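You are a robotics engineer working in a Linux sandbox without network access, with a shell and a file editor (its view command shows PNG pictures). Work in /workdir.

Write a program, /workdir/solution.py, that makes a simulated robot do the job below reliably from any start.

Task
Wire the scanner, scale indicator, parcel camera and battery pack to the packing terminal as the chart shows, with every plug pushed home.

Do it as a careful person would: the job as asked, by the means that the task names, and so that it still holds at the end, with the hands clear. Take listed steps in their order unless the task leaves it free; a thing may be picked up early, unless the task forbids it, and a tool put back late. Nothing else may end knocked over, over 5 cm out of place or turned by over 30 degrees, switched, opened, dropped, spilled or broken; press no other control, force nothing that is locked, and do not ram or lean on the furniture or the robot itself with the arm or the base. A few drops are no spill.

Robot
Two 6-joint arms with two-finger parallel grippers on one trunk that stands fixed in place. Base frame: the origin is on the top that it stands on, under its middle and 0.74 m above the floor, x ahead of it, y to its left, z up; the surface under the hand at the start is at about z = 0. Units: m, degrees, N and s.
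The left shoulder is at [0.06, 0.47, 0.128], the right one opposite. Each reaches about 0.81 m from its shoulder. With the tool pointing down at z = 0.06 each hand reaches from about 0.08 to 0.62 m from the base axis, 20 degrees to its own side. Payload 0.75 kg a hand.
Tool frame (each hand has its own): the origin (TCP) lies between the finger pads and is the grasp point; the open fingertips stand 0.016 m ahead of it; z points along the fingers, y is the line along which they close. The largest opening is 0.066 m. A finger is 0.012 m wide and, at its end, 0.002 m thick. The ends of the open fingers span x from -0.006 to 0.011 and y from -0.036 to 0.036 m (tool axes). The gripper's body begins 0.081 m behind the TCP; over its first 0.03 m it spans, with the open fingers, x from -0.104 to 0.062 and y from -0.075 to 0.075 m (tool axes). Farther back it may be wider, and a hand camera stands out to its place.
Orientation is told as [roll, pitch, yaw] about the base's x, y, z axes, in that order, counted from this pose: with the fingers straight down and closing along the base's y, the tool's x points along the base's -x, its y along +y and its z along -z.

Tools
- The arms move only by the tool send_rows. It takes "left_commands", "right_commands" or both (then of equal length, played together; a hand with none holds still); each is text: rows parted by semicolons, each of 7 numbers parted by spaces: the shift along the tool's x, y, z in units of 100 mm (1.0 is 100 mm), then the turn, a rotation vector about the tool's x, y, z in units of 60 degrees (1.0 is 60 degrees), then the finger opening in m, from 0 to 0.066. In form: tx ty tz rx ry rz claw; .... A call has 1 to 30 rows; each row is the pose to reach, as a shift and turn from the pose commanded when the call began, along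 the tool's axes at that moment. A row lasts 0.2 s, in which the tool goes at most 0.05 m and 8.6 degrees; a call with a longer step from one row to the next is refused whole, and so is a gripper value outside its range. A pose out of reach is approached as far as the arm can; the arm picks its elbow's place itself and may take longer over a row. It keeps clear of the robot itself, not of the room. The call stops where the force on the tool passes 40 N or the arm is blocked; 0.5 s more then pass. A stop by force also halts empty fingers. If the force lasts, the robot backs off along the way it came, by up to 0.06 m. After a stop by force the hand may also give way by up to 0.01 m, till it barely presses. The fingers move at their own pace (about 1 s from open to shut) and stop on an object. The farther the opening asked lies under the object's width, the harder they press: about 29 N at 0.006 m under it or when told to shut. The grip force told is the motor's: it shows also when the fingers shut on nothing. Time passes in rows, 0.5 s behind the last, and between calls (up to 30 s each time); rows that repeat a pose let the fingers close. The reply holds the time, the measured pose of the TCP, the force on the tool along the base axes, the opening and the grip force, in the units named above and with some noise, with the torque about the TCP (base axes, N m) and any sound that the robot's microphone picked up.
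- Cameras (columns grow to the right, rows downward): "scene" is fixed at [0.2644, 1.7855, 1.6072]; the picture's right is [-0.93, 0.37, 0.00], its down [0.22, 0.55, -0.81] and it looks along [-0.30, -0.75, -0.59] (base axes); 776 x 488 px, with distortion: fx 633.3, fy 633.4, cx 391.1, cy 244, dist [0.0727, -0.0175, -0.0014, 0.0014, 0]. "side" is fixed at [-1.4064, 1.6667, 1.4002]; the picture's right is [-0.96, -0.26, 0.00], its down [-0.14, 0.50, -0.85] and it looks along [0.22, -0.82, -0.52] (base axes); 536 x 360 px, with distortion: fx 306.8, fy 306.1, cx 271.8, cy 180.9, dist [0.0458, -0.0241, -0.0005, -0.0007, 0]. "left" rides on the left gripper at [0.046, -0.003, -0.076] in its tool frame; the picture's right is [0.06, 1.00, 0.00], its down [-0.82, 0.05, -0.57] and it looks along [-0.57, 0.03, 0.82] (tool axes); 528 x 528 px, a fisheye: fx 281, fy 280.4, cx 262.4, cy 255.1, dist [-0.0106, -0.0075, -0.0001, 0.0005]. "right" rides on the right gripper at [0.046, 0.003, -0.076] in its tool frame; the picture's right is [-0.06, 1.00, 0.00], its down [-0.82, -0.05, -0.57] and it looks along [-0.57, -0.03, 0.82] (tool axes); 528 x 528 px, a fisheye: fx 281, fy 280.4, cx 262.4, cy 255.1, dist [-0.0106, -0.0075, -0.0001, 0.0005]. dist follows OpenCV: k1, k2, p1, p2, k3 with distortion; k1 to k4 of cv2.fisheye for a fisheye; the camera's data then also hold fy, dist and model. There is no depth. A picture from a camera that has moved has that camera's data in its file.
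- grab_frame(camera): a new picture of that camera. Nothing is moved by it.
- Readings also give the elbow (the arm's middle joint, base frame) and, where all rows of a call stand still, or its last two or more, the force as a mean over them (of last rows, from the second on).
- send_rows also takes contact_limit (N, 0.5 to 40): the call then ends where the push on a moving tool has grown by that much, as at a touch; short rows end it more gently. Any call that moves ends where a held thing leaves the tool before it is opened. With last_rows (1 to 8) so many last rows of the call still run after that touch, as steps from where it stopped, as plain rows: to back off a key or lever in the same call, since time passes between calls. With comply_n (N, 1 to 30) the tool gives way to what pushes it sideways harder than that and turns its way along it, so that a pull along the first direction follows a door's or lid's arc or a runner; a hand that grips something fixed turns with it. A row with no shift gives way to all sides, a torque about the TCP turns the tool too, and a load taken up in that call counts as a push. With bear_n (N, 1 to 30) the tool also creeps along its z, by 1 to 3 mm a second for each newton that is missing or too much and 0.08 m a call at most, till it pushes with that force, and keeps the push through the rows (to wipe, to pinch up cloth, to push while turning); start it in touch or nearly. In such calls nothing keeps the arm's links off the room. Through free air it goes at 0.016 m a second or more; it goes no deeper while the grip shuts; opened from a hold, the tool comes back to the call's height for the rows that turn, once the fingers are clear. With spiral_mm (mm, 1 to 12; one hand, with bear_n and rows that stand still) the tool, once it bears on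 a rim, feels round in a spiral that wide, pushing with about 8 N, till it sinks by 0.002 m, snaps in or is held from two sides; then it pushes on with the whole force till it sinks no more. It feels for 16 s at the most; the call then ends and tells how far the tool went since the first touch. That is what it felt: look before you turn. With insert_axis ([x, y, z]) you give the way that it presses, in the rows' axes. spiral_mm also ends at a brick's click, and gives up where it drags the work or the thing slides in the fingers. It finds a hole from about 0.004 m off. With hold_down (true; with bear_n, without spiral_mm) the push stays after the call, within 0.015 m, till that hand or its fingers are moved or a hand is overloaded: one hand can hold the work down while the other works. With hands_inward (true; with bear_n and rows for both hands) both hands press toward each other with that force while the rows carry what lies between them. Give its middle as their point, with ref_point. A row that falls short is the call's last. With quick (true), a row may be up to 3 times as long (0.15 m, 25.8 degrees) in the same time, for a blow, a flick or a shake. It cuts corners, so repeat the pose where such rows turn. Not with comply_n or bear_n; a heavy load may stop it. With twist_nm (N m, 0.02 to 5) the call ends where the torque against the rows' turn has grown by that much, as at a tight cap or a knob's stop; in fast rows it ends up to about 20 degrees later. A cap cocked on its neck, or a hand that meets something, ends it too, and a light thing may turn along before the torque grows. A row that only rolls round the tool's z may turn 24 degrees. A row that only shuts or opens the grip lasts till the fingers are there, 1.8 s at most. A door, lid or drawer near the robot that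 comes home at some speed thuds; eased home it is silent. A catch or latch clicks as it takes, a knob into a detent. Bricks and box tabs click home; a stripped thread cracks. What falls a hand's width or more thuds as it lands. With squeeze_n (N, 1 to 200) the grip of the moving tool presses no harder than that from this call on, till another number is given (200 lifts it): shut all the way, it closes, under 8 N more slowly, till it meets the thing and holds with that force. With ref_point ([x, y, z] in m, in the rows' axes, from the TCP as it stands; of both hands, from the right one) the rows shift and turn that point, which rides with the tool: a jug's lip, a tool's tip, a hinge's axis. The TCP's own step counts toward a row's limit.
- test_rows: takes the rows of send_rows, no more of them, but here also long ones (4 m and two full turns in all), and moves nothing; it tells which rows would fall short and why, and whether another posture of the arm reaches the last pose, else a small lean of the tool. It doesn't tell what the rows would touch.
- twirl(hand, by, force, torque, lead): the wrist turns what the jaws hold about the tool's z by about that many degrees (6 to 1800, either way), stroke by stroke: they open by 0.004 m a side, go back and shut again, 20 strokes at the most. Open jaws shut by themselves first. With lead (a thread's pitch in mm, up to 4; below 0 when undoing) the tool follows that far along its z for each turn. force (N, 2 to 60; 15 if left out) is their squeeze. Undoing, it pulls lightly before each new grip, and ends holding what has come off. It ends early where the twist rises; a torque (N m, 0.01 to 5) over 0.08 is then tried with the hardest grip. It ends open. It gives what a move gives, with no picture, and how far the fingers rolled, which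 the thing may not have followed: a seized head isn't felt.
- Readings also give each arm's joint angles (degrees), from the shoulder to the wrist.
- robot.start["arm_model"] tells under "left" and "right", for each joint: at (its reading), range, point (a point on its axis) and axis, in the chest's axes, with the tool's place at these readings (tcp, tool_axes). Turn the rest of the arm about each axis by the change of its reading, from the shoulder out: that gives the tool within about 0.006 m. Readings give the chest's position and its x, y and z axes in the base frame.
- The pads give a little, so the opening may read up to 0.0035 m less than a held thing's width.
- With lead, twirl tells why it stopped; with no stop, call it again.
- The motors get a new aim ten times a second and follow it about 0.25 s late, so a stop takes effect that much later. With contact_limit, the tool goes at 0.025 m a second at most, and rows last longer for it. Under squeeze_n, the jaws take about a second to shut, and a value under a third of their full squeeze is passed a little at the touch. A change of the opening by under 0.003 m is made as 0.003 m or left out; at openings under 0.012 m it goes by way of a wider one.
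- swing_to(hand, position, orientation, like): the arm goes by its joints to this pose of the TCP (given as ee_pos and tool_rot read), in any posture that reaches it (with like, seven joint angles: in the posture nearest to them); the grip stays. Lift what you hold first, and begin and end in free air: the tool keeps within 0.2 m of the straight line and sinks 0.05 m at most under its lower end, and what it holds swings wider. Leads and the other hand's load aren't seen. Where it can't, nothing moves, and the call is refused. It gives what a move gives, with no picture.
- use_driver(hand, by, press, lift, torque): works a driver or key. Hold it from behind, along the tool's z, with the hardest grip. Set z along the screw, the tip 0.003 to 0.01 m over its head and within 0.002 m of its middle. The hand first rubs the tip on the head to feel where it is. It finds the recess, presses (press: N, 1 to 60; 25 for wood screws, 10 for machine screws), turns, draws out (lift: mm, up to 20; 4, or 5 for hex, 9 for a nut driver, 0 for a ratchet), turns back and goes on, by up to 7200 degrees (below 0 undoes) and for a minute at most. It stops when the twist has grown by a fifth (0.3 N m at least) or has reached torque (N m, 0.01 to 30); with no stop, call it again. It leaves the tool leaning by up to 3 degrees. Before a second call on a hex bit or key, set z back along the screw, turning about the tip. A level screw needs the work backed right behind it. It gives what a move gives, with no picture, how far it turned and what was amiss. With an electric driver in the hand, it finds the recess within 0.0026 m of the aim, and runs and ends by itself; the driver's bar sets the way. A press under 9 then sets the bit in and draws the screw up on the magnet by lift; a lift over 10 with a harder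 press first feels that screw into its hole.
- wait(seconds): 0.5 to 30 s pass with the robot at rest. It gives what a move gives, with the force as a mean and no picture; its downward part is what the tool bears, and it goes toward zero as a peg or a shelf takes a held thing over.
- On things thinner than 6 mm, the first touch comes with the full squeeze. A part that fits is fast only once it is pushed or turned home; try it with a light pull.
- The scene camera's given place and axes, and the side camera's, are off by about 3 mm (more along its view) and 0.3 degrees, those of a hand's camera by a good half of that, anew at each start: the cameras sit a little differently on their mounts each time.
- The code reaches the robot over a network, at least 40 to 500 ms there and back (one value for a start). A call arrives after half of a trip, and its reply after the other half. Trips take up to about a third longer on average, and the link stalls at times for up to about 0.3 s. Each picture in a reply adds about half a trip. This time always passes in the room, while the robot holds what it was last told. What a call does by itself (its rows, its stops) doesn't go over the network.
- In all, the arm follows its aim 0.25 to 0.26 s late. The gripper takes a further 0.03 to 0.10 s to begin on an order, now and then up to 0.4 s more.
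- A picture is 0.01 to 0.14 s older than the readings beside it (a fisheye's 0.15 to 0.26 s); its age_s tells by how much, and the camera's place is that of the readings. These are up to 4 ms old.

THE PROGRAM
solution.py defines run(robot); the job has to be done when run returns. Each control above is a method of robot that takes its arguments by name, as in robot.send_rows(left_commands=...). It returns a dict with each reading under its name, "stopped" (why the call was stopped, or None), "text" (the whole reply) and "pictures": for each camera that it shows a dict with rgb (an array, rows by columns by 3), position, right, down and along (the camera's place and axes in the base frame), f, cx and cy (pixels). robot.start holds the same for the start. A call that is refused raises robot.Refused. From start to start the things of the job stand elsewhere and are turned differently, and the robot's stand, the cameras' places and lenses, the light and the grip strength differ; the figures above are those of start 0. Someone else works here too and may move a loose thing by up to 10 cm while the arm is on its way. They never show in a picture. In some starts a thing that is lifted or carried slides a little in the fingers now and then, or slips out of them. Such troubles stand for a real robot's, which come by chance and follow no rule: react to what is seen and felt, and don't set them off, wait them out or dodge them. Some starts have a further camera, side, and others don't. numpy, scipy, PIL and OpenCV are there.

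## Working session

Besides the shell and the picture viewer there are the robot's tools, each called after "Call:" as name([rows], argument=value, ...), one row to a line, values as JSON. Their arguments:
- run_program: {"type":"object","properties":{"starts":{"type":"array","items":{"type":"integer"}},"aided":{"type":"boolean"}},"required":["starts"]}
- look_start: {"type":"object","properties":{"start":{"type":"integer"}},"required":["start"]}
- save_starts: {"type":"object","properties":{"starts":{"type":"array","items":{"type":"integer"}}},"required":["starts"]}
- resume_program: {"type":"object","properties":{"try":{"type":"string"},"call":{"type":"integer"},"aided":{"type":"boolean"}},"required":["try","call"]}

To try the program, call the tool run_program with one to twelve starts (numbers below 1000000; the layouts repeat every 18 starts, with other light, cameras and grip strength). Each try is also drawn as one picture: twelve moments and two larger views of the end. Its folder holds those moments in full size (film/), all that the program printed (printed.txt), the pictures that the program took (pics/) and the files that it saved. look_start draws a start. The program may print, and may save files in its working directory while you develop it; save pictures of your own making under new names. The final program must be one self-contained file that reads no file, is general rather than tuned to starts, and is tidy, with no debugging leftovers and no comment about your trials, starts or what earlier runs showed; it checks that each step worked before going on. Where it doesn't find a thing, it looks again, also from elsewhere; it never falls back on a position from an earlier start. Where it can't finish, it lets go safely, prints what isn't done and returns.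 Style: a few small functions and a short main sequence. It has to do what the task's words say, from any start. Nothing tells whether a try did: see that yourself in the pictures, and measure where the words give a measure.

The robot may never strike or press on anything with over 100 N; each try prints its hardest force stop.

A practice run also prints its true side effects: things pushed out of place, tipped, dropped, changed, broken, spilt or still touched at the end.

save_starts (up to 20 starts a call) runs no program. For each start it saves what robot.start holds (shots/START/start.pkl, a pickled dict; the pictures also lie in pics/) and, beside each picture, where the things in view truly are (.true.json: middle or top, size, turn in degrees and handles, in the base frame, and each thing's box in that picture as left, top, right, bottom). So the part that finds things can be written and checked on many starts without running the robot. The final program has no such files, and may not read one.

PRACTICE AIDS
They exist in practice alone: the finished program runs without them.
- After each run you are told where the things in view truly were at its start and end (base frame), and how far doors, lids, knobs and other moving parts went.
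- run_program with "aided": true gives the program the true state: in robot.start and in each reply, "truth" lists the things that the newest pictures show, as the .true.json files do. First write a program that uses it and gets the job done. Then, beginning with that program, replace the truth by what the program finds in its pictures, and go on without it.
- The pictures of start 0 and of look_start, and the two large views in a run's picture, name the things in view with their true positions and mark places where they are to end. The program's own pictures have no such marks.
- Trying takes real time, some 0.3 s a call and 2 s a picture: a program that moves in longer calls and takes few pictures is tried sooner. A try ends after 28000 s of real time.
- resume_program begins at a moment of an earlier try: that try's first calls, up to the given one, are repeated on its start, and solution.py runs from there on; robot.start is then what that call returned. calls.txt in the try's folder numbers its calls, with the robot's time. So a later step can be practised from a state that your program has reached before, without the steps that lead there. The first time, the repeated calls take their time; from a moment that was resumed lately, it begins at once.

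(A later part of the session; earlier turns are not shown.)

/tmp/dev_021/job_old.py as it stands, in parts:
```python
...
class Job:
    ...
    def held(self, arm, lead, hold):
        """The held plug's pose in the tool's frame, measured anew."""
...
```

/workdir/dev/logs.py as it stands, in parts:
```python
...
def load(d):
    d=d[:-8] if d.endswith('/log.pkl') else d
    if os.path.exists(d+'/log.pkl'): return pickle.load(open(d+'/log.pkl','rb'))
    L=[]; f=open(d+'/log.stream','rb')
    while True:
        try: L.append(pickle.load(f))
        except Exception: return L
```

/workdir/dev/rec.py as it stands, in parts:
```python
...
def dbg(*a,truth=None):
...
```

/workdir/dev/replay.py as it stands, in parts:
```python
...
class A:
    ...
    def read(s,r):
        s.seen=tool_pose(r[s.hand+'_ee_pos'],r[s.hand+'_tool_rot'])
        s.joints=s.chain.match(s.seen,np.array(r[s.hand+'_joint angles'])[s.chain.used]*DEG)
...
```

```bash
cd /workdir && sed -n 311,600p dev/job.py; cat dev/rec.py; ls runs | tail -30
```

```text
    def wanted(self, lead):
        return sorted(socket for socket in lead.sockets if socket not in self.taken)

    def missing(self):
        return [lead for lead in LEADS if len(self.loose[lead]) < len(self.wanted(lead))]

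    def way(self, lead, plug, goal):
        return self.hands.way(lead, plug, goal, self.taken)

    def forget(self, lead, plug):
        self.loose[lead] = [other for other in self.loose[lead] if apart(other, plug) > 12 * MM]

    def note(self, colours):
        """Brings the places of the loose plugs up to date."""
        for lead in filter(self.wanted, LEADS):
            body = np.outer([-10, -5, 0, 5, 10], [MM, 0, 0])
            self.loose[lead] = [plug for plug in self.loose[lead] if colours.share(colours.bare, [apply(plug, body)])[0] < 0.7]
            for pose, share in lying_plugs(colours, lead)[::-1]:
                if np.linalg.norm((pose - colours.view.pose)[:3, 3]) > 0.3 or not on_open_table(pose[:3, 3]):
                    continue
                if share > 0.68:
                    self.forget(lead, pose)
                    self.loose[lead] = [flat(lead, pose), *self.loose[lead]][:len(self.wanted(lead))]
                elif share > 0.35:
                    self.unclear.append((share, lead, flat(lead, pose)))
        dbg("  note", {l.name[0]: [show(p, 1) for p in v] for l, v in self.loose.items() if v})  # DBG
        return colours

    def look_at(self, x, y):
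        """Takes note of the plugs round this place, from a somewhat different side after each failure."""
        angle = 2.4 * sum(self.failures.values())
        return self.note(self.hands.look_at(x + 0.01 * (np.cos(angle) - 1), y + 0.025 * np.sin(angle)))

    def survey(self):
        """Looks over the table till all loose plugs are found; failing that, goes by what looks most like one."""
        leads, self.unclear = self.missing(), []
        centre = np.mean([lead.sockets for lead in leads])
        usual = np.linspace(-0.29, 0.27, 6) if len(leads) > 2 else centre + np.array([0, 0.08, -0.08, 0.16, -0.16])
        across = sorted(np.arange(-0.4, 0.41, 0.08), key=lambda y: abs(y - centre))
        for places, least in ((product(usual, [-0.11]), 0.55), (product(across, (-0.07, -0.2)), 0.35)):
            for y, x in places:
                if self.missing():
                    with suppress(Trouble):
                        self.look_at(x, y)
            for share, lead, pose in sorted(self.unclear, key=lambda guess: -guess[0]):
                if share > least and lead in self.missing() and all(apart(pose, other) > 25 * MM for other in self.loose[lead]):
                    dbg(" unclear", lead.name, show(pose), share)  # DBG
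                    self.loose[lead].append(pose)

    def pick(self, lead, plug, arm, pitch):
        """Takes a loose plug from the table; till that has worked, its place counts as awkward."""
        tries = self.failures[self.aim]
        self.awkward.append(plug)
        self.hands.go(arm, above(plug, 35 * MM) @ grasp_on(pitch), gap(lead))
        self.forget(lead, plug)
        colours = self.note(Colours(arm.look()))
        seen = [other for other in self.loose[lead] if apart(other, plug) < 15 * MM]
        if not seen or abs(wrapped(heading(seen[0]) - heading(plug))) > 20 * DEG:
            raise Trouble(f"the {lead.name} plug isn't where it was")
        plug = seen[0]
        crowded = {x: crowding(colours, lead, plug, x - 7 * MM, x + 7 * MM) for x in np.array([0, -4, 4, -8, 7]) * MM}
        along = sorted(crowded, key=lambda x: crowded[x] + 6 * abs(x))[tries // 2 % 3]
        dbg("  crowd", along, [round(float(c), 2) for c in crowded.values()])  # DBG
        if crowded[along] > 0.08 + 0.04 * tries:
            raise Trouble(f"a cable lies too near the {lead.name} plug")
        self.forget(lead, plug)
        hold = self.hands.take(lead, plug, grasp_on(pitch, along), ON_TABLE)
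        if hold.overlap() < 2.5 * MM:
            raise Trouble(f"the fingers don't get down on the {lead.name} plug")
        self.awkward.clear()
        drawn_back = hold.plug() @ frame([-40 * MM, 0, 2 * MM])
        if crowding(colours, lead, plug, along, lead.half[0] + lead.tip) > 0.04 and arm.strain(drawn_back @ inverse(hold.pose)) < 1.2:
            dbg(" draws back")  # DBG
            hold.move(drawn_back, stride=8 * MM)  # from under a cable that may lie across it
        return hold

    def drawback(self, move, spot):
        """How bad it is to leave the move's plug at this spot, for the sockets that come first and for other plugs."""
        earlier = [socket for socket in SOCKETS if socket in self.taken or abs(socket) >= abs(move.socket)]
        others = [plug for plugs in self.loose.values() for plug in plugs if apart(plug, move.plug) > 12 * MM]
        return (sum(below(spot, socket) for socket in earlier if socket != move.socket)
                + any(apart(spot, plug) < 40 * MM for plug in others))

    def put_aside(self, move, y):
        """Lays the plug on a bare spot at about this y."""
        lead, plug, _ = move
        colours = self.look_at(-0.11, y)

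        def cost(spot):
            return 0.5 * self.drawback(move, spot) + 2 * clutter(colours, lead, spot) + abs(spot[:2, 3] - (-0.085, y)) @ (3, 12)

        for spot in sorted((lying(lead, x, y + dy, 0) for x in np.arange(-0.16, -0.06, 0.015) for dy in (0, -0.01, 0.01)), key=cost):
            way = self.way(lead, plug, spot)
            if way:
                dbg(" aside", show(spot, 1), round(cost(spot), 2))  # DBG
                self.pick(lead, plug, *way).lay(spot)
                self.hands.release(lead)
                self.loose[lead].insert(0, spot)
                return self.look_at(-0.11, y)
        self.tug(move)

    def hand_over(self, move):
        """Lays the plug where one arm can take it on to its socket."""
        lead, plug, socket = move
        spots = [lying(lead, -0.085, y, 0) for y in np.arange(-0.335, 0.34, 0.02)]
        for spot in sorted(spots, key=lambda spot: self.drawback(move, spot) + apart(spot, seat(lead, socket))):
            if self.way(lead, plug, spot) and self.way(lead, spot, seat(lead, socket)):
                return self.put_aside(move, spot[1, 3])
        self.tug(move)

    def pulls(self, move, cable, colours):
        """Ways to draw a plug along, best first: where to pinch its cable, the pull, and where the plug ends up."""
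        (lead, plug, _), found = move, []
        for index, place in enumerate(cable_behind(colours, lead, plug, 26)):
            length, place = (30 + 10 * index) * MM, place @ frame(rotation=turn([0, 0, np.pi * (place[0, 0] < 0)]))
            for angle, far in product(np.radians([0, -20, 20, -40, 40]), (0.05, 0.075)):
                out = turn([0, 0, angle]) @ unit((place - plug)[:3, 3] * [1, 1, 0])
                pull = frame(((plug - place)[:3, 3] + out * (length + far)) * [1, 1, 0])
                spot = lying(lead, *(plug[:3, 3] + out * far)[:2], np.arctan2(-out[1], -out[0]))
                spans = [apart(pull @ place, seat(lead, socket)) for socket in self.taken & set(lead.sockets)]
                if max(spans, default=0) + length < CABLE_LENGTH:
                    swept = np.mean([clutter(colours, cable, frame(pull[:3, 3] * part) @ place) for part in (0.3, 0.6, 1)])
                    tight = max(1 - clearance(spot @ grasp_on(22), gap(lead), self.taken) / (30 * MM), 0)
                    cost = (6 * clutter(colours, cable, place) + swept + 4 * length + 0.2 * abs(angle) + 0.3 * abs(heading(spot))
                            + 2 * clutter(colours, lead, spot) + 0.3 * self.drawback(move, spot) + tight)
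                    found.append((cost, place, pull, spot))
        return [option[1:] for option in sorted(found, key=lambda option: option[0])]

    def tug(self, move):
        """Draws a plug that the fingers can't get at out into the open by its cable."""
        lead, plug, _ = move
        cable = lead._replace(half=(0, CABLE_RADIUS, CABLE_RADIUS))
        self.awkward.clear()
        for x in (np.clip(plug[0, 3], -0.2, -0.07), np.clip(plug[0, 3] - 0.12, -0.26, -0.13)):
            colours = self.look_at(x, plug[1, 3])
            for place, pull, spot in self.pulls(move, cable, colours):
                way = self.way(cable, place, pull @ place)
                if way:
                    dbg(" tug", lead.name, show(plug, 1), show(place, 1), show(pull @ place, 1), show(spot, 1), way[0].hand, way[1])  # DBG
                    self.forget(lead, plug)
                    self.hands.drag(cable, place, pull, *way)
                    return self.look_at(np.clip(spot[0, 3], -0.2, -0.1), spot[1, 3])
        raise Trouble(f"the {lead.name} cable can't be got at")

    def moves(self):
        """Each loose plug with the socket that it is to go to."""
        found = []
        for lead, plugs in self.loose.items():
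            pairings = [list(zip(plugs, sockets)) for sockets in permutations(self.wanted(lead))]
            pairs = min(pairings, key=lambda pairs: sum((plug[1, 3] - socket) ** 2 for plug, socket in pairs))
            found += [Move(lead, plug, socket) for plug, socket in pairs]
        return found

    def hindering(self, move):
        return [other for other in self.moves() if other.socket != move.socket and below(other.plug, move.socket)]

    def next_move(self):
        """The sockets are filled from the outside inward, so that no cable is laid over a loose plug."""
        def rank(move):
            return self.failures[move.socket] // 5, -abs(move.socket), len(self.hindering(move)), abs(move.socket - self.aim)

        if not self.moves():
            raise Trouble("a plug isn't to be found")
        return min(self.moves(), key=rank)

    def riding_on(self, move):
        """The move of a loose plug whose cable lies on this one's, so that it would be carried along; or None."""
        near = [other for other in self.moves() if other.lead != move.lead and apart(other.plug, move.plug) < 0.14
                and abs(other.plug[1, 3] - bay(other.lead)) > 20 * MM]
        if not near:
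            return None
        colours, rides = self.look_at(np.clip(move.plug[0, 3] - 0.02, -0.2, -0.08), move.plug[1, 3]), [(0.12, move)]
        for under, tops in [(move, near)] + [(other, [move]) for other in near]:
            rides += [(apart(top.plug, place), top) for lead, place in crossings(colours, under.lead, under.plug)
                      for top in tops if top.lead == lead]
        rider = min(rides, key=lambda ride: ride[0])[1]
        if len(rides) > 1: dbg(" rides", move.lead.name, [(round(float(d), 3), m.lead.name) for d, m in rides[1:]])  # DBG
        return None if rider is move else rider

    def choose(self):
        """The move to make now, and whether its plug only has to make room."""
        self.look_at(-0.11, self.next_move().socket)
        if self.missing():
            self.survey()
        move = self.next_move()
        self.aim, aside = move.socket, False
        if self.detours[self.aim] < 4:
            if self.hindering(move):
                move, aside = self.hindering(move)[0], True
            rider = self.riding_on(move)
            if rider:
                move, aside = rider, abs(rider.socket) < 50 * MM or bool(self.hindering(rider))
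            self.detours[self.aim] += aside
        return move, aside

    def leave_in(self, lead, socket):
        self.taken.add(socket)
        if self.hands.active.snapped:
            self.snapped.add(socket)
        self.loose[lead] = self.loose[lead][:len(self.wanted(lead))]
        self.hands.release(lead)

    def wire(self):
        """Plugs in the next plug, or does what has to come before that."""
        self.home.clear()
        move, aside = self.choose()
        lead, plug, socket = move
        way = self.way(lead, plug, seat(lead, socket))
        dbg(lead.name, show(plug), socket, aside, way and (way[0].hand, way[1]))  # DBG
        if any(apart(plug, other) < 20 * MM for other in self.awkward) or not self.way(lead, plug, plug):
            self.tug(move)
        elif aside:
            self.put_aside(move, bay(lead))
        elif not way:
            self.hand_over(move)
        else:
            self.pick(lead, plug, *way).plug_in(socket)
            self.leave_in(lead, socket)

    def check(self, socket):
        """Looks whether the plug sits home; pushes it again if it stands out, and gives the socket up if it is empty."""
        lead, self.aim = SOCKETS[socket], socket
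        for x, y, height in ((-0.07, 0, 0.08), (-0.09, 0.015, 0.10), (-0.05, -0.015, 0.07)):
            colours = self.hands.look_at(x, socket + y, height, (15, 25))
            plug, share = max((fit_plug(colours, lead, seat(lead, socket, out), IN_SOCKET) for out in (0, 7 * MM)), key=lambda fit: fit[1])
            dbg("  check", lead.name, show(plug), round(share, 2), truth=(lead, plug))  # DBG
            if share > 0.6:
                out = -plug[0, 3] - lead.half[0]
                return self.home.add(socket) if out < 2 * MM and socket in self.snapped else self.push_again(lead, socket, out)
        self.taken.discard(socket)
        self.snapped.discard(socket)

    def push_again(self, lead, socket, out):
        plug = seat(lead, socket, out)
        way = self.hands.way(lead, plug, seat(lead, socket), self.taken - {socket})
        dbg(" push again", lead.name, socket, out)  # DBG
        if not way:
            raise Trouble(f"the {lead.name} plug is out of reach")
        arm, pitch = way
        self.hands.go(arm, above(plug, 35 * MM) @ grasp_on(pitch), gap(lead))
        arm.snapped = socket in self.snapped
        hold = self.hands.take(lead, plug, grasp_on(pitch, -3 * MM), IN_SOCKET)
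        hold.push(socket)
        arm.snapped |= hold.depth() > lead.tip - 1 * MM
        self.leave_in(lead, socket)

    def advance(self):
        """Does the next thing that is to be done."""
        if self.missing():
            self.survey()
        if any(self.loose.values()) or self.taken == self.home:
            self.wire()
        else:
            self.check(min(self.taken - self.home, key=lambda socket: (self.failures[socket] // 5, socket)))

    def recover(self):
        """Puts down whatever the hand still holds, unless a socket has it, and takes the hand away."""
        hold = self.hands.hold
        if hold:
            lead, plug, lifted = hold.lead, hold.plug(), hold.plug()[2, 3] > 18 * MM
            self.loose[lead] = []
            socket = min(lead.sockets, key=lambda socket: abs(socket - plug[1, 3]))
            if lifted and hold.depth() > 3 * MM and abs(socket - plug[1, 3]) < 4 * MM:
                self.taken.add(socket)
            elif lifted and hold.arm.width > 8 * MM:
                with suppress(Trouble):
                    hold.move(raised(plug, 0, 0.045), stride=8 * MM)
                    hold.carry(above(hold.origin, 3 * MM))
            with suppress(Trouble):
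                self.hands.release(lead)
        if self.hands.active:
            with suppress(Trouble):
                self.hands.park(self.hands.active)

    def work(self):
        """Goes on till all plugs are seen to be home, or till too much has failed."""
        for _ in range(80):
            if len(self.home) == len(SOCKETS) or sum(self.failures.values()) > 30:
                break
            if sum(self.failures.values()) > 10 or len(self.hands.arms[0].robot.log) > 800: break  # DBG
            try:
                self.advance()
            except Trouble as trouble:
                print("Trying anew:", trouble)
                dbg("TROUBLE", trouble)  # DBG
                self.failures[self.aim] += 1
                self.recover()
        self.recover()
        dbg("END", len(self.home), dict(self.failures))  # DBG
import pickle,time,numpy as np
from scipy.spatial.transform import Rotation
np.set_printoptions(precision=1,suppress=True,linewidth=220)
CUR=[None]
class Logged:
    """Records every call for offline replay."""
    def __init__(s,robot):
        s._r=robot; s.start=robot.start; s.Refused=robot.Refused; s.log=[0]; s.file=open('log.stream','wb'); pickle.dump(('start',{},robot.start),s.file); s.tag=''; s.truth=None; s.job=None; CUR[0]=s; s.out=open('dbg.txt','w')
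    def __getattr__(s,name):
        def call(**k):
            r=getattr(s._r,name)(**k); s.log.append(0); pickle.dump((name,dict(k,tag=s.tag),r),s.file)
            if r.get('truth'): s.truth=r['truth']
            if r.get('heard') and r['heard']!='snap' or r.get('stopped'): dbg('   !!',name,r.get('heard'),r.get('stopped'))
            return r
        return call
    def save(s): s.file.close()
def brief(r):
    return ' | '.join(l for l in r['text'].split('\n') if not l.startswith(('left_','right_','chest','clock','left joints','right joints')))
def show(p,short=0):
    e=Rotation.from_matrix(p[:3,:3]).as_euler('xyz',degrees=True)
    if short: return f"{p[0,3]*1e3:.0f},{p[1,3]*1e3:.0f}@{e[2]:.0f}"
    return '('+' '.join(f'{v:.1f}' for v in p[:3,3]*1e3)+' | '+' '.join(f'{v:.0f}' for v in e)+')'
def dbg(*a,truth=None):
    s=CUR[0]
    if s is None: return
    extra=''
    if truth and s.truth and s.job:
        lead,pose=truth; w=s.job.calibration.row()@pose; c=w[:3,3]+w[:3,0]*(lead.tip-.010)/2
        d=[np.array(t['centre'])-c for t in s.truth if t['name']==lead.name+' plug']
        if d: extra='err '+str(min(d,key=np.linalg.norm)*1e3)
    print(len(s.log)-1,*[str(x).replace("'","") for x in a],extra,file=s.out,flush=True)
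021_start39
021_start40
021_start42
021_start43
021_start44
021_start46
021_start47
021_start48
021_start50
021_start53
022_start40
022_start43
022_start59
022_start61
022_start77
022_start79
023_start43
023_start59
023_start61
023_start77
023_start79
023_start95
024_start0
024_start1
024_start10
024_start2
024_start3
024_start4
024_start6
024_start8
```

```bash
cd /workdir && ls runs/024_start8; sed -n 1,400p runs/024_start8/dbg.txt | awk '/red .* -0.025 /{f=1} f{print}' | head -60; grep check runs/024_start8/dbg.txt
```

```text
calls.txt
dbg.txt
film
film.png
log.stream
pics
printed.txt
solution.py
83 red (-61.9 -181.2 6.5 | 0 0 10) -0.025 True (right, 38) 
85   note {y: [-43,175@23], w: [-121,0@-1, -122,88@-1], b: [-53,-45@-12, -71,-129@-12], r: [-62,-181@10]} 
85  aside -85,-217@0 0.0 
87   note {y: [-43,175@23], w: [-121,0@-1, -122,88@-1], b: [-71,-129@-12, -53,-45@-12], r: [-62,-181@10]} 
87   crowd 0.0 [0.0, 0.0, 0.0, 0.0, 0.0] 
89   lying (-62.0 -180.9 6.8 | 0 0 11) 1.0 err [7.  2.2 0.2]
91   down [-0.  -0.5 -0.9] [-7.6 -7.2  1. ] 
93   held (-1.0 0.1 -1.7 | -0 -21 0) 0.91 plug (-61.7 -180.8 6.6 | 0 -0 10) 0.0118 err [6.6 2.1 0.4]
95   held (-1.1 0.1 -1.6 | -0 -21 0) 0.92 plug (-84.6 -217.3 16.4 | -0 -0 0) 0.0118 err [ 5.7  1.6 -0.4]
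100   note {y: [-43,175@23], w: [-121,0@-1, -122,88@-1], b: [-71,-129@-12, -53,-45@-12], r: [-80,-211@4]} 
102   note {y: [-43,175@23], w: [-122,1@-0, -122,88@-1], b: [-70,-129@-12, -53,-45@-12], r: [-80,-212@4]} 
104   note {y: [-43,175@23], w: [-122,-0@-0, -122,88@-1], b: [-71,-129@-12, -53,-45@-12], r: [-80,-212@4]} 
104 blue (-70.4 -128.8 7.0 | 0 0 -12) -0.165 False (right, 22) 
106   note {y: [-43,175@23], w: [-122,-0@-0, -122,88@-1], b: [-53,-45@-12, -71,-129@-12], r: [-80,-212@4]} 
106   crowd 0.0 [0.0, 0.0, 0.0, 0.0, 0.0] 
108   lying (-70.7 -129.1 7.2 | -0 0 -12) 1.0 err [ 6.9  1.5 -0.2]
109   down [0.4 0.4 0.3] [2.3 2.8 4.8] 
111   held (-0.2 0.1 -1.7 | -0 -22 0) 0.97 plug (-70.8 -129.7 7.2 | -0 -0 -12) 0.017 err [ 7.   2.1 -0.2]
113   held (-0.5 0.1 -1.4 | 0 -22 0) 0.91 plug (-45.9 -164.8 30.7 | -0 -0 -0) 0.017 err [6.1 2.  0.3]
115   held (-0.4 0.1 -1.5 | 0 -21 0) 0.87 plug (-38.8 -165.2 31.1 | -0 -0 -0) 0.017 err [ 5.9  1.3 -0.1]
116   before (-30.6 -164.9 32.1 | -0 -0 -0) 
118   press 3 2.7 [-10.2  -9.2  -1.3] False 
119   press 6 3.7 [-12.5  -6.9   0.1] False 
120   press 9 6.5 [-15.7  -8.6   0.8] False 
121   press 12 7.1 [-15.6  -5.4   1.1] False 
122   press 15 7.9 [-24.6 -13.2  -0.9] False 
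123   press 18 8.7 [-23.2  -6.6   1.6] False 
124   press 21 9.0 [-30.2  -9.6   0.6] False 
125   press 24 13.6 [-27.6  -6.8  -0.1] True 
127   held (-0.4 0.1 -1.6 | 0 -20 0) 0.93 plug (-14.8 -165.0 31.4 | 1 -2 -0) 0.017 err [ 5.8  2.  -0.4]
134   note {y: [-42,176@11], w: [-122,1@-0, -122,87@-0], b: [-52,-47@5], r: [-80,-212@4]} 
136   note {y: [-42,176@10], w: [-122,87@-0, -122,1@-0], b: [-52,-46@3], r: [-80,-212@4]} 
136 yellow (-41.5 175.9 6.0 | 0 0 11) 0.025 True (left, 22) 
138   note {y: [-42,176@10], w: [-122,87@-0, -122,1@-0], b: [-52,-46@3], r: [-80,-212@4]} 
138  aside -85,217@0 0.0 
140   note {y: [-42,176@11], w: [-122,87@-0, -122,1@-0], b: [-52,-46@3], r: [-80,-212@4]} 
140   crowd 0.0 [0.0, 0.0, 0.0, 0.0, 0.0] 
142   lying (-41.4 176.0 5.9 | -0 -0 11) 1.0 err [6.  2.4 0.1]
143   down [ 0.4 -0.1 -0.2] [ 0.8 -1.   3.8] 
145   held (0.3 0.0 -0.9 | 0 -22 -0) 0.99 plug (-41.1 175.7 5.9 | -0 -0 11) 0.017 err [5.8 2.6 0.1]
146  DROP yellow (-85.0 214.6 55.4 | -0 -0 0) 
150   held (0.3 0.0 -0.9 | -0 -22 0) 0.0 plug (-84.5 217.1 17.0 | 0 0 -1) 0.0 err [ 26.1 -20.9 -11. ]
150 TROUBLE the yellow plug isnt held well 
157   note {y: [-64,194@-12], w: [-122,1@1, -122,87@0], b: [-52,-46@3], r: [-80,-212@4]} 
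159   note {y: [-64,194@-12], w: [-122,1@0, -122,87@-0], b: [-52,-46@3], r: [-80,-212@4]} 
161   note {y: [-64,194@-12], w: [-122,87@0, -122,1@0], b: [-52,-46@3], r: [-80,-212@4]} 
161 yellow (-63.6 194.3 6.0 | 0 0 -12) 0.025 True (left, 22) 
163   note {y: [-64,194@-12], w: [-122,87@0, -122,1@0], b: [-52,-46@3], r: [-80,-212@4]} 
163  aside -85,217@0 0.05 
165   note {y: [-64,194@-13], w: [-122,87@0, -122,1@0], b: [-52,-46@3], r: [-80,-212@4]} 
165   crowd 0.0 [0.0, 0.0, 0.0, 0.0, 0.0] 
167   lying (-64.0 193.8 5.8 | -0 -0 -12) 1.0 err [5.8 2.3 0.2]
168   down [-0.3  0.   1.1] [0.5 0.6 3.8] 
170   held (-0.7 -0.1 -0.1 | -0 -22 -0) 1.0 plug (-64.0 193.3 5.8 | 0 -0 -12) 0.017 err [5.7 2.7 0.2]
172   held (-0.9 -0.1 0.0 | 0 -21 -0) 1.0 plug (-84.5 216.3 16.5 | -0 -0 -0) 0.017 err [5.2 2.8 0.5]
177   note {y: [-80,213@-4], w: [-122,87@-0, -122,1@0], b: [-52,-46@3], r: [-80,-212@4]} 
179   note {y: [-80,213@-4], w: [-122,1@0, -122,87@-0], b: [-52,-46@3], r: [-80,-212@4]} 
179 white (-121.6 86.9 6.0 | 0 0 -0) 0.165 False (left, 22) 
181   note {y: [-81,213@-5], w: [-122,1@-0, -122,87@0], b: [-52,-46@3], r: [-80,-212@4]} 
181   crowd 0.0 [0.0, 0.0, 0.0, 0.0, 0.0] 
375   check red (-14.9 -264.7 32.4 | -0 0 -0) 0.98 err [ 6.1  1.3 -0.4]
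377   check blue (-14.9 -165.1 31.6 | 1 0 -0) 1.0 err [5.5 1.7 0.4]
379   check blue (-15.3 -75.0 32.6 | 0 -0 -0) 1.0 err [ 5.9  1.6 -0.6]
381   check red (-16.2 -24.7 32.2 | -1 -1 -0) 0.92 err [ 5.2  1.3 -0.2]
386   check yellow (-14.9 25.2 32.4 | -0 0 -0) 1.0 err [ 5.4  1.3 -0.4]
388   check white (-15.2 74.9 32.5 | -1 -0 0) 0.97 err [ 6.2  1.7 -0.5]
390   check white (-15.3 164.8 32.2 | 0 0 -0) 0.64 err [ 6.3  1.8 -0.1]
392   check yellow (-14.8 264.5 31.9 | 0 0 0) 1.0 err [5.3 2.1 0.1]
```

```bash
cd /workdir && cat runs/024_start8/printed.txt | tail -40; for f in runs/024_start8/*; do ls -la $f | head -3; done
```

```text
Trying anew: the yellow plug isn't held well
Trying anew: the white plug isn't held well
Trying anew: the blue plug isn't held well
-rw-r--r-- 1 agent agent 8559 Jan  1  1970 runs/024_start8/calls.txt
-rw-r--r-- 1 agent agent 14850 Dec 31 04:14 runs/024_start8/dbg.txt
total 3024
drwxr-xr-x 2 agent agent   4096 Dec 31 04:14 .
drwxr-xr-x 4 agent agent   4096 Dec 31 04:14 ..
-rw-r--r-- 1 agent agent 1249557 Jan  1  1970 runs/024_start8/film.png
-rw-r--r-- 1 agent agent 97018112 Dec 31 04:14 runs/024_start8/log.stream
total 34928
drwxr-xr-x 2 agent agent  12288 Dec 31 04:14 .
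drwxr-xr-x 4 agent agent   4096 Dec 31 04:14 ..
-rw-r--r-- 1 agent agent 132 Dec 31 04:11 runs/024_start8/printed.txt
-rw-r--r-- 1 agent agent 70047 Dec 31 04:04 runs/024_start8/solution.py
```

```bash
cd /workdir && grep -n "" runs/024_start8/dbg.txt | awk -F: '$2+0>=300 && $2+0<=375' | cut -d: -f2- | grep -v note | head -70
```

```text
300   press 6 4.0 [-17.1 -16.9  -1.3] False 
301   press 9 6.8 [-17.3 -13.3  -1.3] False 
302   press 12 8.5 [-15.   -5.6   1.6] False 
303   press 15 9.6 [-28.2 -18.2   0.9] False 
304   press 18 9.8 [-33.1 -20.8   0.5] False 
305   press 21 13.8 [-26.6  -9.3   0.2] True 
307   held (0.5 -0.2 -3.2 | 0 -21 0) 0.91 plug (-15.1 -75.0 32.6 | 0 0 -0) 0.017 err [ 5.8  1.6 -0.6]
314 red (-79.9 -211.6 6.5 | 0 0 4) -0.025 False (right, 38) 
319   crowd 0.0 [0.0, 0.0, 0.0, 0.0, 0.0] 
321   lying (-79.9 -211.6 6.7 | 0 0 4) 0.98 err [6.1 1.2 0.3]
322   down [0.1 0.5 0.9] [2.2 2.5 4.1] 
324   held (-0.2 -0.2 -0.1 | 0 -38 -0) 0.92 plug (-79.7 -211.2 6.8 | -0 -0 4) 0.0118 err [5.9 0.7 0.2]
326   held (-0.1 -0.2 -0.3 | 0 -38 -0) 0.92 plug (-39.9 -24.8 32.2 | -0 0 -0) 0.0118 err [ 6.   1.4 -0.2]
328   held (-0.2 -0.2 -0.3 | 0 -38 0) 0.92 plug (-34.6 -22.0 32.2 | 1 -0 -0) 0.0118 err [ 5.7  1.5 -0.2]
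329   before (-27.8 -24.8 32.1 | -0 -0 0) 
331   press 3 1.4 [-12.3 -16.9   0.6] False 
332   press 6 2.7 [-7.6 -6.5  1. ] False 
333   press 9 3.4 [-17.8 -18.4  -0.2] False 
334   press 12 4.6 [-17.4 -12.1   2. ] False 
335   press 15 5.1 [-19.9  -8.    1.7] False 
336   press 18 7.0 [-11.3  13.6   4.2] False 
337   press 21 9.1 [-29.7 -20.2  -0.9] True 
339   held (-0.5 -0.2 0.2 | 0 -37 -0) 0.92 plug (-15.7 -24.9 32.0 | 0 -1 0) 0.0118 err [4.9 1.4 0. ]
346 yellow (-80.9 212.9 6.0 | 0 0 -5) 0.025 False (left, 22) 
348   crowd 0.0 [0.0, 0.0, 0.0, 0.0, 0.0] 
350   lying (-80.1 212.6 6.0 | -0 -0 -4) 1.0 err [5.6 1.9 0. ]
352   down [ 0.2 -0.1 -0.2] [ 3.3 -2.1  0.3] 
354   held (-0.3 -0.6 -1.0 | 0 -22 -1) 1.0 plug (-79.9 213.1 5.9 | -0 -0 -3) 0.017 err [5.5 1.4 0.1]
356   held (-0.6 -0.6 -0.8 | 0 -21 -0) 0.97 plug (-40.3 24.2 30.8 | -0 -1 -0) 0.017 err [5.9 1.4 0.2]
358   held (-0.5 -0.6 -0.9 | 0 -21 -0) 1.0 plug (-33.6 23.7 31.8 | -0 -0 0) 0.017 err [5.2 1.9 0.2]
359   before (-27.0 24.9 31.5 | 0 0 0) 
361   press 3 1.4 [-7.8  5.3  0.2] False 
362   press 6 2.7 [-10.2   4.8  -0.4] False 
363   press 9 3.9 [-16.3   9.2  -0.2] False 
364   press 12 5.1 [-16.1   4.3   2.1] False 
365   press 15 7.8 [-19.1   7.7  -0.2] False 
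366   press 18 9.5 [-27.9  13.3   0.8] True 
368   held (-0.2 -0.6 -1.1 | 0 -21 -0) 0.99 plug (-14.6 25.2 32.3 | 0 0 -0) 0.017 err [ 5.2  1.4 -0.3]
375   check red (-14.9 -264.7 32.4 | -0 0 -0) 0.98 err [ 6.1  1.3 -0.4]
```

```bash
cd /workdir && cat > dev/endtruth.py <<'E'
import sys,pickle,numpy as np
for run in sys.argv[1:]:
    f=open(f'runs/{run}/log.stream','rb'); last={}; i=0
    seq=[]
    while True:
        try: name,k,r=pickle.load(f)
        except EOFError: break
        if r.get('truth'):
            for t in r['truth']:
                if 'plug' in t['name'] or 'terminal' in t['name'] or 'battery' in t['name']:
                    seq.append((i,t))
        i+=1
    print(run,i)
    for j,t in seq:
        if t['name'].startswith('red') and t['centre'][2]>0.028 and t['centre'][0]>0.44: print(j,t['name'],t['centre'],t.get('turn'))
    print([t for j,t in seq if 'terminal' in t['name']][-1])
E
python dev/endtruth.py 024_start8 | tail -40
```

```text
375 red plug [0.456, 0.045, 0.032] None
375 red plug [0.458, -0.195, 0.032] None
376 red plug [0.456, 0.045, 0.032] None
376 red plug [0.458, -0.195, 0.032] None
377 red plug [0.456, 0.045, 0.032] None
377 red plug [0.458, -0.195, 0.032] None
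378 red plug [0.456, 0.045, 0.032] None
378 red plug [0.458, -0.195, 0.032] None
379 red plug [0.456, 0.045, 0.032] None
379 red plug [0.458, -0.195, 0.032] None
380 red plug [0.456, 0.045, 0.032] None
380 red plug [0.458, -0.195, 0.032] None
381 red plug [0.456, 0.045, 0.032] None
381 red plug [0.458, -0.195, 0.032] None
382 red plug [0.456, 0.045, 0.032] None
382 red plug [0.458, -0.195, 0.032] None
383 red plug [0.456, 0.045, 0.032] None
383 red plug [0.458, -0.195, 0.032] None
384 red plug [0.456, 0.045, 0.032] None
384 red plug [0.458, -0.195, 0.032] None
385 red plug [0.456, 0.045, 0.032] None
385 red plug [0.458, -0.195, 0.032] None
386 red plug [0.456, 0.045, 0.032] None
386 red plug [0.458, -0.195, 0.032] None
387 red plug [0.456, 0.045, 0.032] None
387 red plug [0.458, -0.195, 0.032] None
388 red plug [0.456, 0.045, 0.032] None
388 red plug [0.458, -0.195, 0.032] None
389 red plug [0.456, 0.045, 0.032] None
389 red plug [0.458, -0.195, 0.032] None
390 red plug [0.456, 0.045, 0.032] None
390 red plug [0.458, -0.195, 0.032] None
391 red plug [0.456, 0.045, 0.032] None
391 red plug [0.458, -0.195, 0.032] None
392 red plug [0.456, 0.045, 0.032] None
392 red plug [0.458, -0.195, 0.032] None
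393 red plug [0.456, 0.045, 0.032] None
393 red plug [0.458, -0.195, 0.032] None
394 red plug [0.456, 0.045, 0.032] None
394 red plug [0.458, -0.195, 0.032] NoneTraceback (most recent call last):
  File "/workdir/dev/endtruth.py", line 16, in <module>
    print([t for j,t in seq if 'terminal' in t['name']][-1])
          ~~~~~~~~~~~~~~~~~~~~~~~~~~~~~~~~~~~~~~~~~~~~~^^^^
IndexError: list index out of range
```

```bash
cd /workdir && cat > dev/chk.py <<'E'
import glob,re,numpy as np,collections
by=collections.defaultdict(list); held=collections.defaultdict(list)
for d in sorted(glob.glob('runs/0[12]*_start*')):
    if int(d[5:8])<18: continue
    try: L=open(d+'/dbg.txt').read().split('\n')
    except Exception: continue
    last={}
    for i,l in enumerate(L):
        if ' held ' in l and i and 'press' in L[i-1]:
            m=re.search(r'plug \((\S+) (\S+) (\S+)',l); y=int(round(float(m[2])/5)*5)
            p=L[i-1].split(); last[y]=(float(m[1]),p[2],p[3],p[-1],[L[j].split()[3]+('s' if 'True' in L[j] else '') for j in range(i-4,i) if 'press' in L[j]])
        m=re.search(r'check (\w+) \((\S+) (\S+) (\S+).*\) (\S+)',l)
        if m and float(m[5])>0.6:
            y=int(round(float(m[3])/5)*5); by[y].append(float(m[2]))
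            if y in last:
                held[y].append(last[y][0])
                if float(m[2])<-15.6 or last[y][0]<-15.5: print(d,y,m[2],last[y])
for y in sorted(by): print(y,len(by[y]),np.percentile(by[y],[0,5,50,95,100]).round(1),np.percentile(held[y],[0,5,50,95,100]).round(1))
E
python dev/chk.py
```

```text
runs/018_start14 -75 -15.8 (-15.1, '21', '12.6', 'True', ['6.8', '8.4', '11.9s', '12.6s'])
runs/018_start15 75 -15.3 (-16.1, '24', '13.1', 'True', ['8.8', '10.7', '13.1s', '13.1s'])
runs/018_start15 165 -15.1 (-16.0, '24', '13.5', 'True', ['8.9', '9.8', '13.1s', '13.5s'])
runs/019_start12 75 -15.4 (-15.6, '21', '13.7', 'True', ['9.0', '10.5', '13.6s', '13.7s'])
runs/019_start12 165 -15.1 (-15.8, '24', '13.4', 'True', ['8.7', '9.5', '13.2s', '13.4s'])
runs/019_start15 75 -15.8 (-15.7, '24', '13.1', 'True', ['8.8', '10.8', '13.1s', '13.1s'])
runs/019_start15 165 -15.0 (-15.9, '24', '13.2', 'True', ['8.9', '10.0', '13.1s', '13.2s'])
runs/019_start16 75 -15.7 (-15.2, '18', '14.3', 'True', ['8.4', '9.7', '11.8', '14.3s'])
runs/019_start4 165 -15.2 (-15.7, '21', '13.7', 'True', ['9.5', '12.9s', '13.6s', '13.7s'])
runs/019_start9 75 -15.3 (-16.0, '21', '13.6', 'True', ['8.5', '10.8', '13.7s', '13.6s'])
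runs/019_start9 165 -15.2 (-16.2, '24', '13.2', 'True', ['8.0', '10.2', '12.5s', '13.2s'])
runs/020_start13 165 -15.3 (-15.8, '18', '13.3', 'True', ['7.2', '9.8', '13.1s', '13.3s'])
runs/020_start15 75 -15.2 (-16.1, '24', '13.2', 'True', ['9.1', '12.9s', '13.2s', '13.2s'])
runs/020_start15 165 -14.9 (-16.1, '24', '13.3', 'True', ['8.9', '12.4s', '13.2s', '13.3s'])
runs/020_start16 75 -15.5 (-16.3, '26', '12.9', 'True', ['12.6s', '12.6s', '12.8s', '12.9s'])
runs/020_start9 75 -15.4 (-16.1, '21', '13.1', 'True', ['8.3', '9.3', '13.1s', '13.1s'])
runs/020_start9 165 -15.3 (-15.9, '24', '12.9', 'True', ['9.2', '10.3', '12.0s', '12.9s'])
runs/021_start37 75 -15.1 (-15.8, '18', '14.4', 'True', ['7.5', '9.1', '10.7', '14.4s'])
runs/021_start39 75 -15.4 (-15.7, '21', '13.5', 'True', ['8.9', '10.8', '13.5s', '13.5s'])
runs/021_start42 75 -15.6 (-16.4, '26', '13.7', 'True', ['9.5', '12.0', '13.7s', '13.7s'])
runs/021_start42 165 -15.0 (-16.4, '21', '13.4', 'True', ['8.8', '11.2', '13.3s', '13.4s'])
runs/021_start44 75 -15.2 (-15.7, '21', '13.5', 'True', ['8.6', '11.2', '13.5s', '13.5s'])
runs/021_start46 -265 -20.8 (-20.1, '18', '2.6', 'False', ['2.3', '2.3', '2.4', '2.6'])
runs/021_start46 75 -15.3 (-15.8, '18', '13.5', 'True', ['8.1', '10.4', '13.5s', '13.5s'])
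runs/021_start47 -25 -14.9 (-23.9, '9', '1.3', 'False', ['0.3', '0.8', '1.3'])
runs/021_start47 75 -15.4 (-15.6, '21', '13.6', 'True', ['8.1', '11.0', '13.4s', '13.6s'])
runs/021_start48 -75 -15.8 (-14.9, '21', '13.4', 'True', ['8.1', '9.2', '12.7s', '13.4s'])
runs/021_start48 75 -15.1 (-15.9, '21', '13.6', 'True', ['8.7', '11.7', '13.6s', '13.6s'])
runs/021_start50 -75 -16.1 (-15.1, '21', '12.9', 'True', ['7.5', '9.0', '11.6s', '12.9s'])
runs/021_start50 25 -15.8 (-15.1, '26', '9.3', 'True', ['5.0', '5.1', '9.1s', '9.3s'])
runs/021_start50 165 -15.5 (-15.6, '18', '13.8', 'True', ['8.2', '10.5', '13.6s', '13.8s'])
runs/021_start53 165 -15.1 (-15.6, '18', '13.7', 'True', ['8.6', '11.0', '13.7s', '13.7s'])
runs/022_start40 25 -15.7 (-15.1, '26', '9.0', 'True', ['4.5', '5.1', '7.6', '9.0s'])
runs/022_start40 75 -15.4 (-15.9, '26', '13.9', 'True', ['9.6', '10.9', '13.8s', '13.9s'])
runs/022_start40 165 -15.2 (-15.8, '26', '13.9', 'True', ['9.3', '11.2', '13.9s', '13.9s'])
runs/022_start43 75 -15.4 (-15.6, '21', '13.7', 'True', ['8.8', '9.5', '13.6s', '13.7s'])
runs/022_start43 165 -15.2 (-15.6, '18', '13.2', 'True', ['8.3', '10.1', '13.1s', '13.2s'])
runs/022_start77 165 -15.1 (-15.6, '21', '13.4', 'True', ['9.9', '12.9s', '13.4s', '13.4s'])
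runs/022_start79 -265 -14.9 (-16.7, '21', '9.7', 'True', ['5.3', '6.7', '9.5s', '9.7s'])
runs/022_start79 -75 -15.9 (-15.1, '18', '13.3', 'True', ['7.0', '8.6', '9.4', '13.3s'])
runs/022_start79 -25 -15.2 (-15.7, '18', '9.2', 'True', ['4.6', '5.1', '8.8s', '9.2s'])
runs/023_start43 165 -15.4 (-15.8, '21', '13.2', 'True', ['8.8', '11.3', '13.2s', '13.2s'])
runs/023_start59 25 -15.7 (-15.0, '18', '9.0', 'True', ['3.6', '4.8', '8.9s', '9.0s'])
runs/023_start59 75 -15.4 (-15.7, '26', '13.7', 'True', ['8.9', '10.0', '12.8s', '13.7s'])
runs/023_start77 165 -15.1 (-15.7, '21', '13.6', 'True', ['9.7', '12.4s', '13.5s', '13.6s'])
runs/023_start79 -75 -16.1 (-15.2, '18', '13.3', 'True', ['6.8', '8.6', '9.6', '13.3s'])
runs/023_start79 -25 -14.7 (-16.6, '18', '9.8', 'True', ['4.0', '5.2', '9.9s', '9.8s'])
runs/023_start95 75 -15.4 (-15.7, '26', '13.5', 'True', ['9.3', '10.8', '13.4s', '13.5s'])
runs/024_start0 75 -15.9 (-15.6, '28', '14.3', 'True', ['10.3', '10.6', '14.2s', '14.3s'])
runs/024_start1 165 -15.1 (-15.7, '26', '13.8', 'True', ['9.3', '11.2', '13.7s', '13.8s'])
runs/024_start10 75 -15.4 (-15.7, '26', '13.6', 'True', ['9.1', '10.9', '13.5s', '13.6s'])
runs/024_start10 165 -15.2 (-15.8, '18', '13.5', 'True', ['8.3', '11.1', '13.4s', '13.5s'])
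runs/024_start3 75 -15.5 (-16.2, '21', '12.9', 'True', ['8.3', '10.9', '12.9s', '12.9s'])
runs/024_start3 165 -15.2 (-16.0, '21', '12.8', 'True', ['8.4', '10.9', '12.8s', '12.8s'])
runs/024_start4 -25 -15.3 (-15.6, '21', '9.7', 'True', ['5.2', '8.6s', '9.7s', '9.7s'])
runs/024_start4 25 -15.8 (-15.1, '24', '9.2', 'True', ['3.9', '8.0s', '9.1s', '9.2s'])
runs/024_start4 165 -15.2 (-16.1, '21', '13.7', 'True', ['8.7', '12.9s', '13.6s', '13.7s'])
runs/024_start8 -25 -16.2 (-15.7, '21', '9.1', 'True', ['4.6', '5.1', '7.0', '9.1s'])
-265 49 [-20.8 -15.3 -14.9 -14.7 -14.6] [-20.1 -15.5 -15.  -14.5 -14.4]
-165 48 [-15.2 -15.  -14.7 -14.4 -14.2] [-15.  -14.9 -14.6 -14.1 -14.1]
-75 50 [-19.1 -16.1 -15.2 -14.9 -14.8] [-15.2 -15.2 -14.9 -14.7 -14.7]
-25 50 [-16.2 -15.3 -14.8 -14.5 -14.3] [-23.9 -15.7 -15.  -14.2 -13.8]
25 48 [-15.8 -15.7 -15.1 -14.8 -14.7] [-15.3 -15.1 -14.8 -14.6 -14.5]
75 48 [-15.9 -15.7 -15.3 -15.  -14.9] [-16.4 -16.2 -15.5 -15.  -14.9]
165 48 [-15.5 -15.4 -15.1 -14.8 -14.5] [-16.4 -16.1 -15.5 -14.9 -14.8]
265 48 [-15.2 -15.1 -14.8 -14.5 -14.4] [-15.5 -15.1 -14.8 -14.4 -14.2]
```

```bash
cd /workdir && grep -l "push again" runs/0[12]*/dbg.txt; grep -H "check blue (-19" runs/0[12]*/dbg.txt; grep -B12 -A22 "push again" runs/021_start46/dbg.txt | cut -c1-170; grep -h -B3 -A3 '!!' runs/02[1-4]*/dbg.txt | grep -v note | grep -B3 -A3 -i 'force' | cut -c1-150 | head -90
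```

```text
runs/016_start2/dbg.txt
runs/018_start14/dbg.txt
runs/018_start15/dbg.txt
runs/020_start15/dbg.txt
runs/021_start39/dbg.txt
runs/021_start46/dbg.txt
runs/021_start39/dbg.txt:307   check blue (-19.1 -75.1 32.1 | -0 0 -0) 1.0 
258   held (-1.4 -0.6 -2.1 | -0 -22 0) 0.97 plug (-31.1 26.4 33.0 | 0 0 1) 0.0168 
259   before (-26.0 25.3 32.2 | 0 0 0) 
261   press 3 1.5 [-6.5  2.2  1.4] False 
262   press 6 2.4 [-13.1   5.9   1.3] False 
263   press 9 3.5 [-14.4   3.9   0.3] False 
264   press 12 5.1 [-18.2   4.3   2.7] False 
265   press 15 5.1 [-23.7   8.3   0.9] False 
266   press 18 5.3 [-24.6   4.8   2.8] False 
267   press 21 9.1 [-25.6   5.7   1.3] True 
268   press 24 9.2 [-36.3  10.8   2.6] True 
270   held (-1.5 -0.6 -2.0 | 0 -21 0) 0.97 plug (-14.7 25.0 32.3 | -1 -1 0) 0.0168 
277   check red (-20.8 -264.4 32.4 | -0 -1 -1) 1.0 
277  push again red -0.265 0.0058355363097980645 
280   lying (-20.6 -264.4 32.2 | 0 -0 -1) 1.0 
284   held (-3.2 0.9 -0.0 | -0 -21 1) 0.89 plug (-20.7 -263.8 32.2 | -0 -1 -2) 0.0119 
285   press 3 4.4 [-1.2  5.5  0.3] False 
286   press 6 4.5 [-10.2  -4.2   3.9] False 
287   press 9 4.7 [-10.7  -1.2   3.5] False 
288   press 12 5.0 [-21.4 -11.9   2.6] False 
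289   press 15 5.4 [-20.7  -7.3   3.9] False 
290   press 18 8.4 [-15.8   1.    3.1] True 
291   press 21 9.9 [-27.5  -9.6   2.6] True 
292   press 24 9.9 [-32.4 -11.2   3.8] True 
294   held (-3.1 0.9 -0.1 | 0 -22 1) 0.94 plug (-15.0 -264.7 32.5 | 0 0 0) 0.0119 
298   check red (-14.8 -264.6 32.4 | 0 0 -0) 1.0 
300   check blue (-14.7 -165.0 32.1 | -0 0 -0) 1.0 
305   check blue (-14.9 -74.9 32.6 | -0 -0 0) 0.98 
307   check red (-15.3 -24.9 32.6 | 0 -1 0) 1.0 
309   check yellow (-15.0 25.1 32.4 | 0 -1 0) 0.99 
311   check white (-15.3 75.0 32.4 | -0 -1 0) 0.91 
313   check white (-15.1 164.9 32.1 | -0 -0 0) 0.92 
315   check yellow (-14.7 264.7 32.0 | 1 -0 0) 1.0 
317 END 8 {} 
232   press 18 7.4 [-28.1  17.9   0.2] False 
233   press 21 8.0 [-22.8   2.9   3.8] False 
234   press 24 8.3 [-22.9   3.6   3.6] False 
235    !! send_rows None stopped in row 4 (left hand): the force on the tool passed its limit at 40 N (the readings are from after the stop); the comm
237   held (0.8 -0.7 -0.8 | -0 -33 -0) 0.84 plug (-19.7 -75.0 33.7 | 0 4 0) 0.0168 
241 red (-80.7 -211.5 6.5 | 0 0 4) -0.025 False (right, 38) 
--
180   press 15 8.1 [-20.7  -9.5   2.3] False 
181   press 18 8.6 [-27.6 -16.1   1.5] False 
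182   press 21 11.6 [-16.5   4.7   1.8] False 
183    !! send_rows snap stopped in row 4 (right hand): the force on the tool passed its limit at 40 N (the readings are from after the stop); the com
185   held (-2.9 -0.7 -5.8 | -0 -21 -0) 0.9 plug (-15.1 -74.5 32.5 | -0 0 -0) 0.0168 
--
288   press 12 5.3 [-14.7  -4.7   2.8] False 
289   press 15 6.2 [-18.2  -6.    2.4] False 
290   press 18 9.2 [-21.1  -8.2   1.2] True 
291    !! send_rows None stopped in row 4 (right hand): the force on the tool passed its limit at 40 N (the readings are from after the stop); the com
293   held (-0.1 -0.4 -1.2 | 0 -38 0) 0.85 plug (-14.7 -24.9 32.3 | -1 -0 -0) 0.0118 
300 yellow (-66.1 217.2 6.0 | 0 0 1) 0.025 False (left, 22) 
--
154   press 18 8.9 [-25.9   4.3   2.1] False 
155   press 21 12.5 [-22.4   1.8  -1.8] True 
156   press 24 13.4 [-32.7   5.5   6.2] True 
157    !! send_rows None stopped in row 4 (left hand): the force on the tool passed its limit at 40 N (the readings are from after the stop); the comm
159   held (-0.2 -0.4 -2.1 | -0 -24 0) 0.94 plug (-16.1 164.7 32.9 | -0 1 0) 0.0108 
--
315   press 15 4.5 [-26.4 -20.4  -1.3] False 
316   press 18 5.2 [-14.4   4.9   3. ] False 
317   press 21 8.8 [-20.4  -6.6  -3.7] True 
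318    !! send_rows None stopped in row 4 (right hand): the force on the tool passed its limit at 40 N (the readings are from after the stop); the com
320   held (1.3 -0.0 0.3 | 0 -35 -0) 0.87 plug (-16.0 -24.8 32.9 | 0 1 -0) 0.0119 
324   check red (-14.7 -264.4 32.2 | 1 0 0) 1.0 
326   check blue (-14.7 -165.0 31.9 | -0 0 -0) 1.0 
--
207   press 18 9.9 [-23.2   5.7   2.8] False 
208   press 21 12.2 [-25.8   7.8  -0.9] False 
209   press 24 14.3 [-31.6   8.6   1. ] True 
210    !! send_rows None stopped in row 4 (left hand): the force on the tool passed its limit at 40 N (the readings are from after the stop); the comm
212   held (1.2 -0.1 -2.2 | 0 -23 -0) 0.94 plug (-15.9 74.9 33.3 | -0 1 0) 0.0109 
--
290   press 15 4.7 [-24.7 -23.1   1. ] False 
291   press 18 5.0 [-23.3 -10.7   1.9] False 
292   press 21 7.8 [-27.  -20.2  -0.1] False 
293    !! send_rows snap stopped in row 4 (right hand): the force on the tool passed its limit at 40 N (the readings are from after the stop); the com
295   held (3.8 -0.7 -1.0 | 0 -38 -0) 0.9 plug (-15.3 -24.9 32.6 | 1 -0 -0) 0.012 
302 yellow (-82.2 214.6 6.0 | 0 0 -1) 0.025 False (left, 22) 
--
182   press 15 8.2 [-26.1 -17.5  -0.2] False 
183   press 18 10.3 [-24.4 -11.8  -1. ] False 
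184   press 21 13.3 [-22.7  -6.1   1.3] True 
185    !! send_rows None stopped in row 4 (right hand): the force on the tool passed its limit at 40 N (the readings are from after the stop); the com
187   held (0.8 -0.5 -0.5 | 0 -22 -0) 0.9 plug (-14.9 -75.1 32.4 | 0 0 0) 0.0168 
--
349   press 12 4.9 [-20.9 -17.8   0.5] False 
350   press 15 5.9 [-10.3   8.2   4.8] False 
351   press 18 10.0 [-10.7  11.2   2.8] True 
352    !! send_rows None stopped in row 4 (right hand): the force on the tool passed its limit at 40 N (the readings are from after the stop); the com
354   held (-1.9 -0.6 -1.3 | 0 -36 0) 0.89 plug (-14.0 -24.9 32.0 | 0 -0 -0) 0.0118 
361 yellow (-66.9 217.2 6.0 | 0 0 -1) 0.025 False (left, 22) 
--
138   press 18 9.0 [-24.4   9.7   0.7] False 
139   press 21 9.3 [-24.6   7.   -0.5] False 
140   press 24 13.1 [-27.8  13.6  -3.6] True 
141    !! send_rows None stopped in row 4 (left hand): the force on the tool passed its limit at 40 N (the readings are from after the stop); the comm
143   held (-0.7 -0.1 -1.8 | 0 -30 -0) 0.91 plug (-14.2 -165.0 32.0 | -0 0 0) 0.0171 
--
47   press 15 5.2 [-24.5  -0.9   0. ] False 
48   press 18 5.4 [-29.8   0.    0.3] False 
49   press 21 9.2 [-22.4   0.7  -4.7] True 
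50    !! send_rows None stopped in row 4 (left hand): the force on the tool passed its limit at 40 N (the readings are from after the stop); the comma
52   held (0.3 0.9 -1.2 | -0 -22 0) 0.99 plug (-14.6 264.5 31.7 | -0 -0 0) 0.0166 
59 red (-73.4 -230.3 6.5 | 0 0 8) -0.025 True (left, 38) 
--
306   press 15 5.5 [-26.3 -20.8  -0.4] False 
307   press 18 6.0 [-29.4 -23.1  -0.6] False 
308   press 21 10.3 [-21.1  -3.1   3.4] True 
309    !! send_rows None stopped in row 3 (right hand): the force on the tool passed its limit at 40 N (the readings are from after the stop); the com
311   held (0.4 -0.4 0.0 | 0 -35 0) 0.87 plug (-15.1 -24.8 32.4 | -0 -1 0) 0.0118 
315   check red (-15.1 -264.6 32.4 | 0 -0 -0) 1.0 
317   check blue (-14.7 -165.0 31.8 | 0 0 -0) 1.0 
--
46   press 15 5.2 [-26.8   0.7  -0.4] False 
47   press 18 8.4 [-23.4  -1.1  -3.8] True 
48   press 21 9.3 [-33.3   1.   -0.2] True 
49    !! send_rows None stopped in row 4 (left hand): the force on the tool passed its limit at 40 N (the readings are from after the stop); the comma
51   held (-1.5 0.2 -1.8 | 0 -21 0) 1.0 plug (-14.8 264.7 32.0 | -0 -0 0) 0.0166 
58 red (-73.6 -230.3 6.5 | 0 0 8) -0.025 True (left, 38) 
--
157   press 15 9.6 [-23.6   3.5   1.5] False 
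158   press 18 10.9 [-26.9   4.9  -1.2] False 
```

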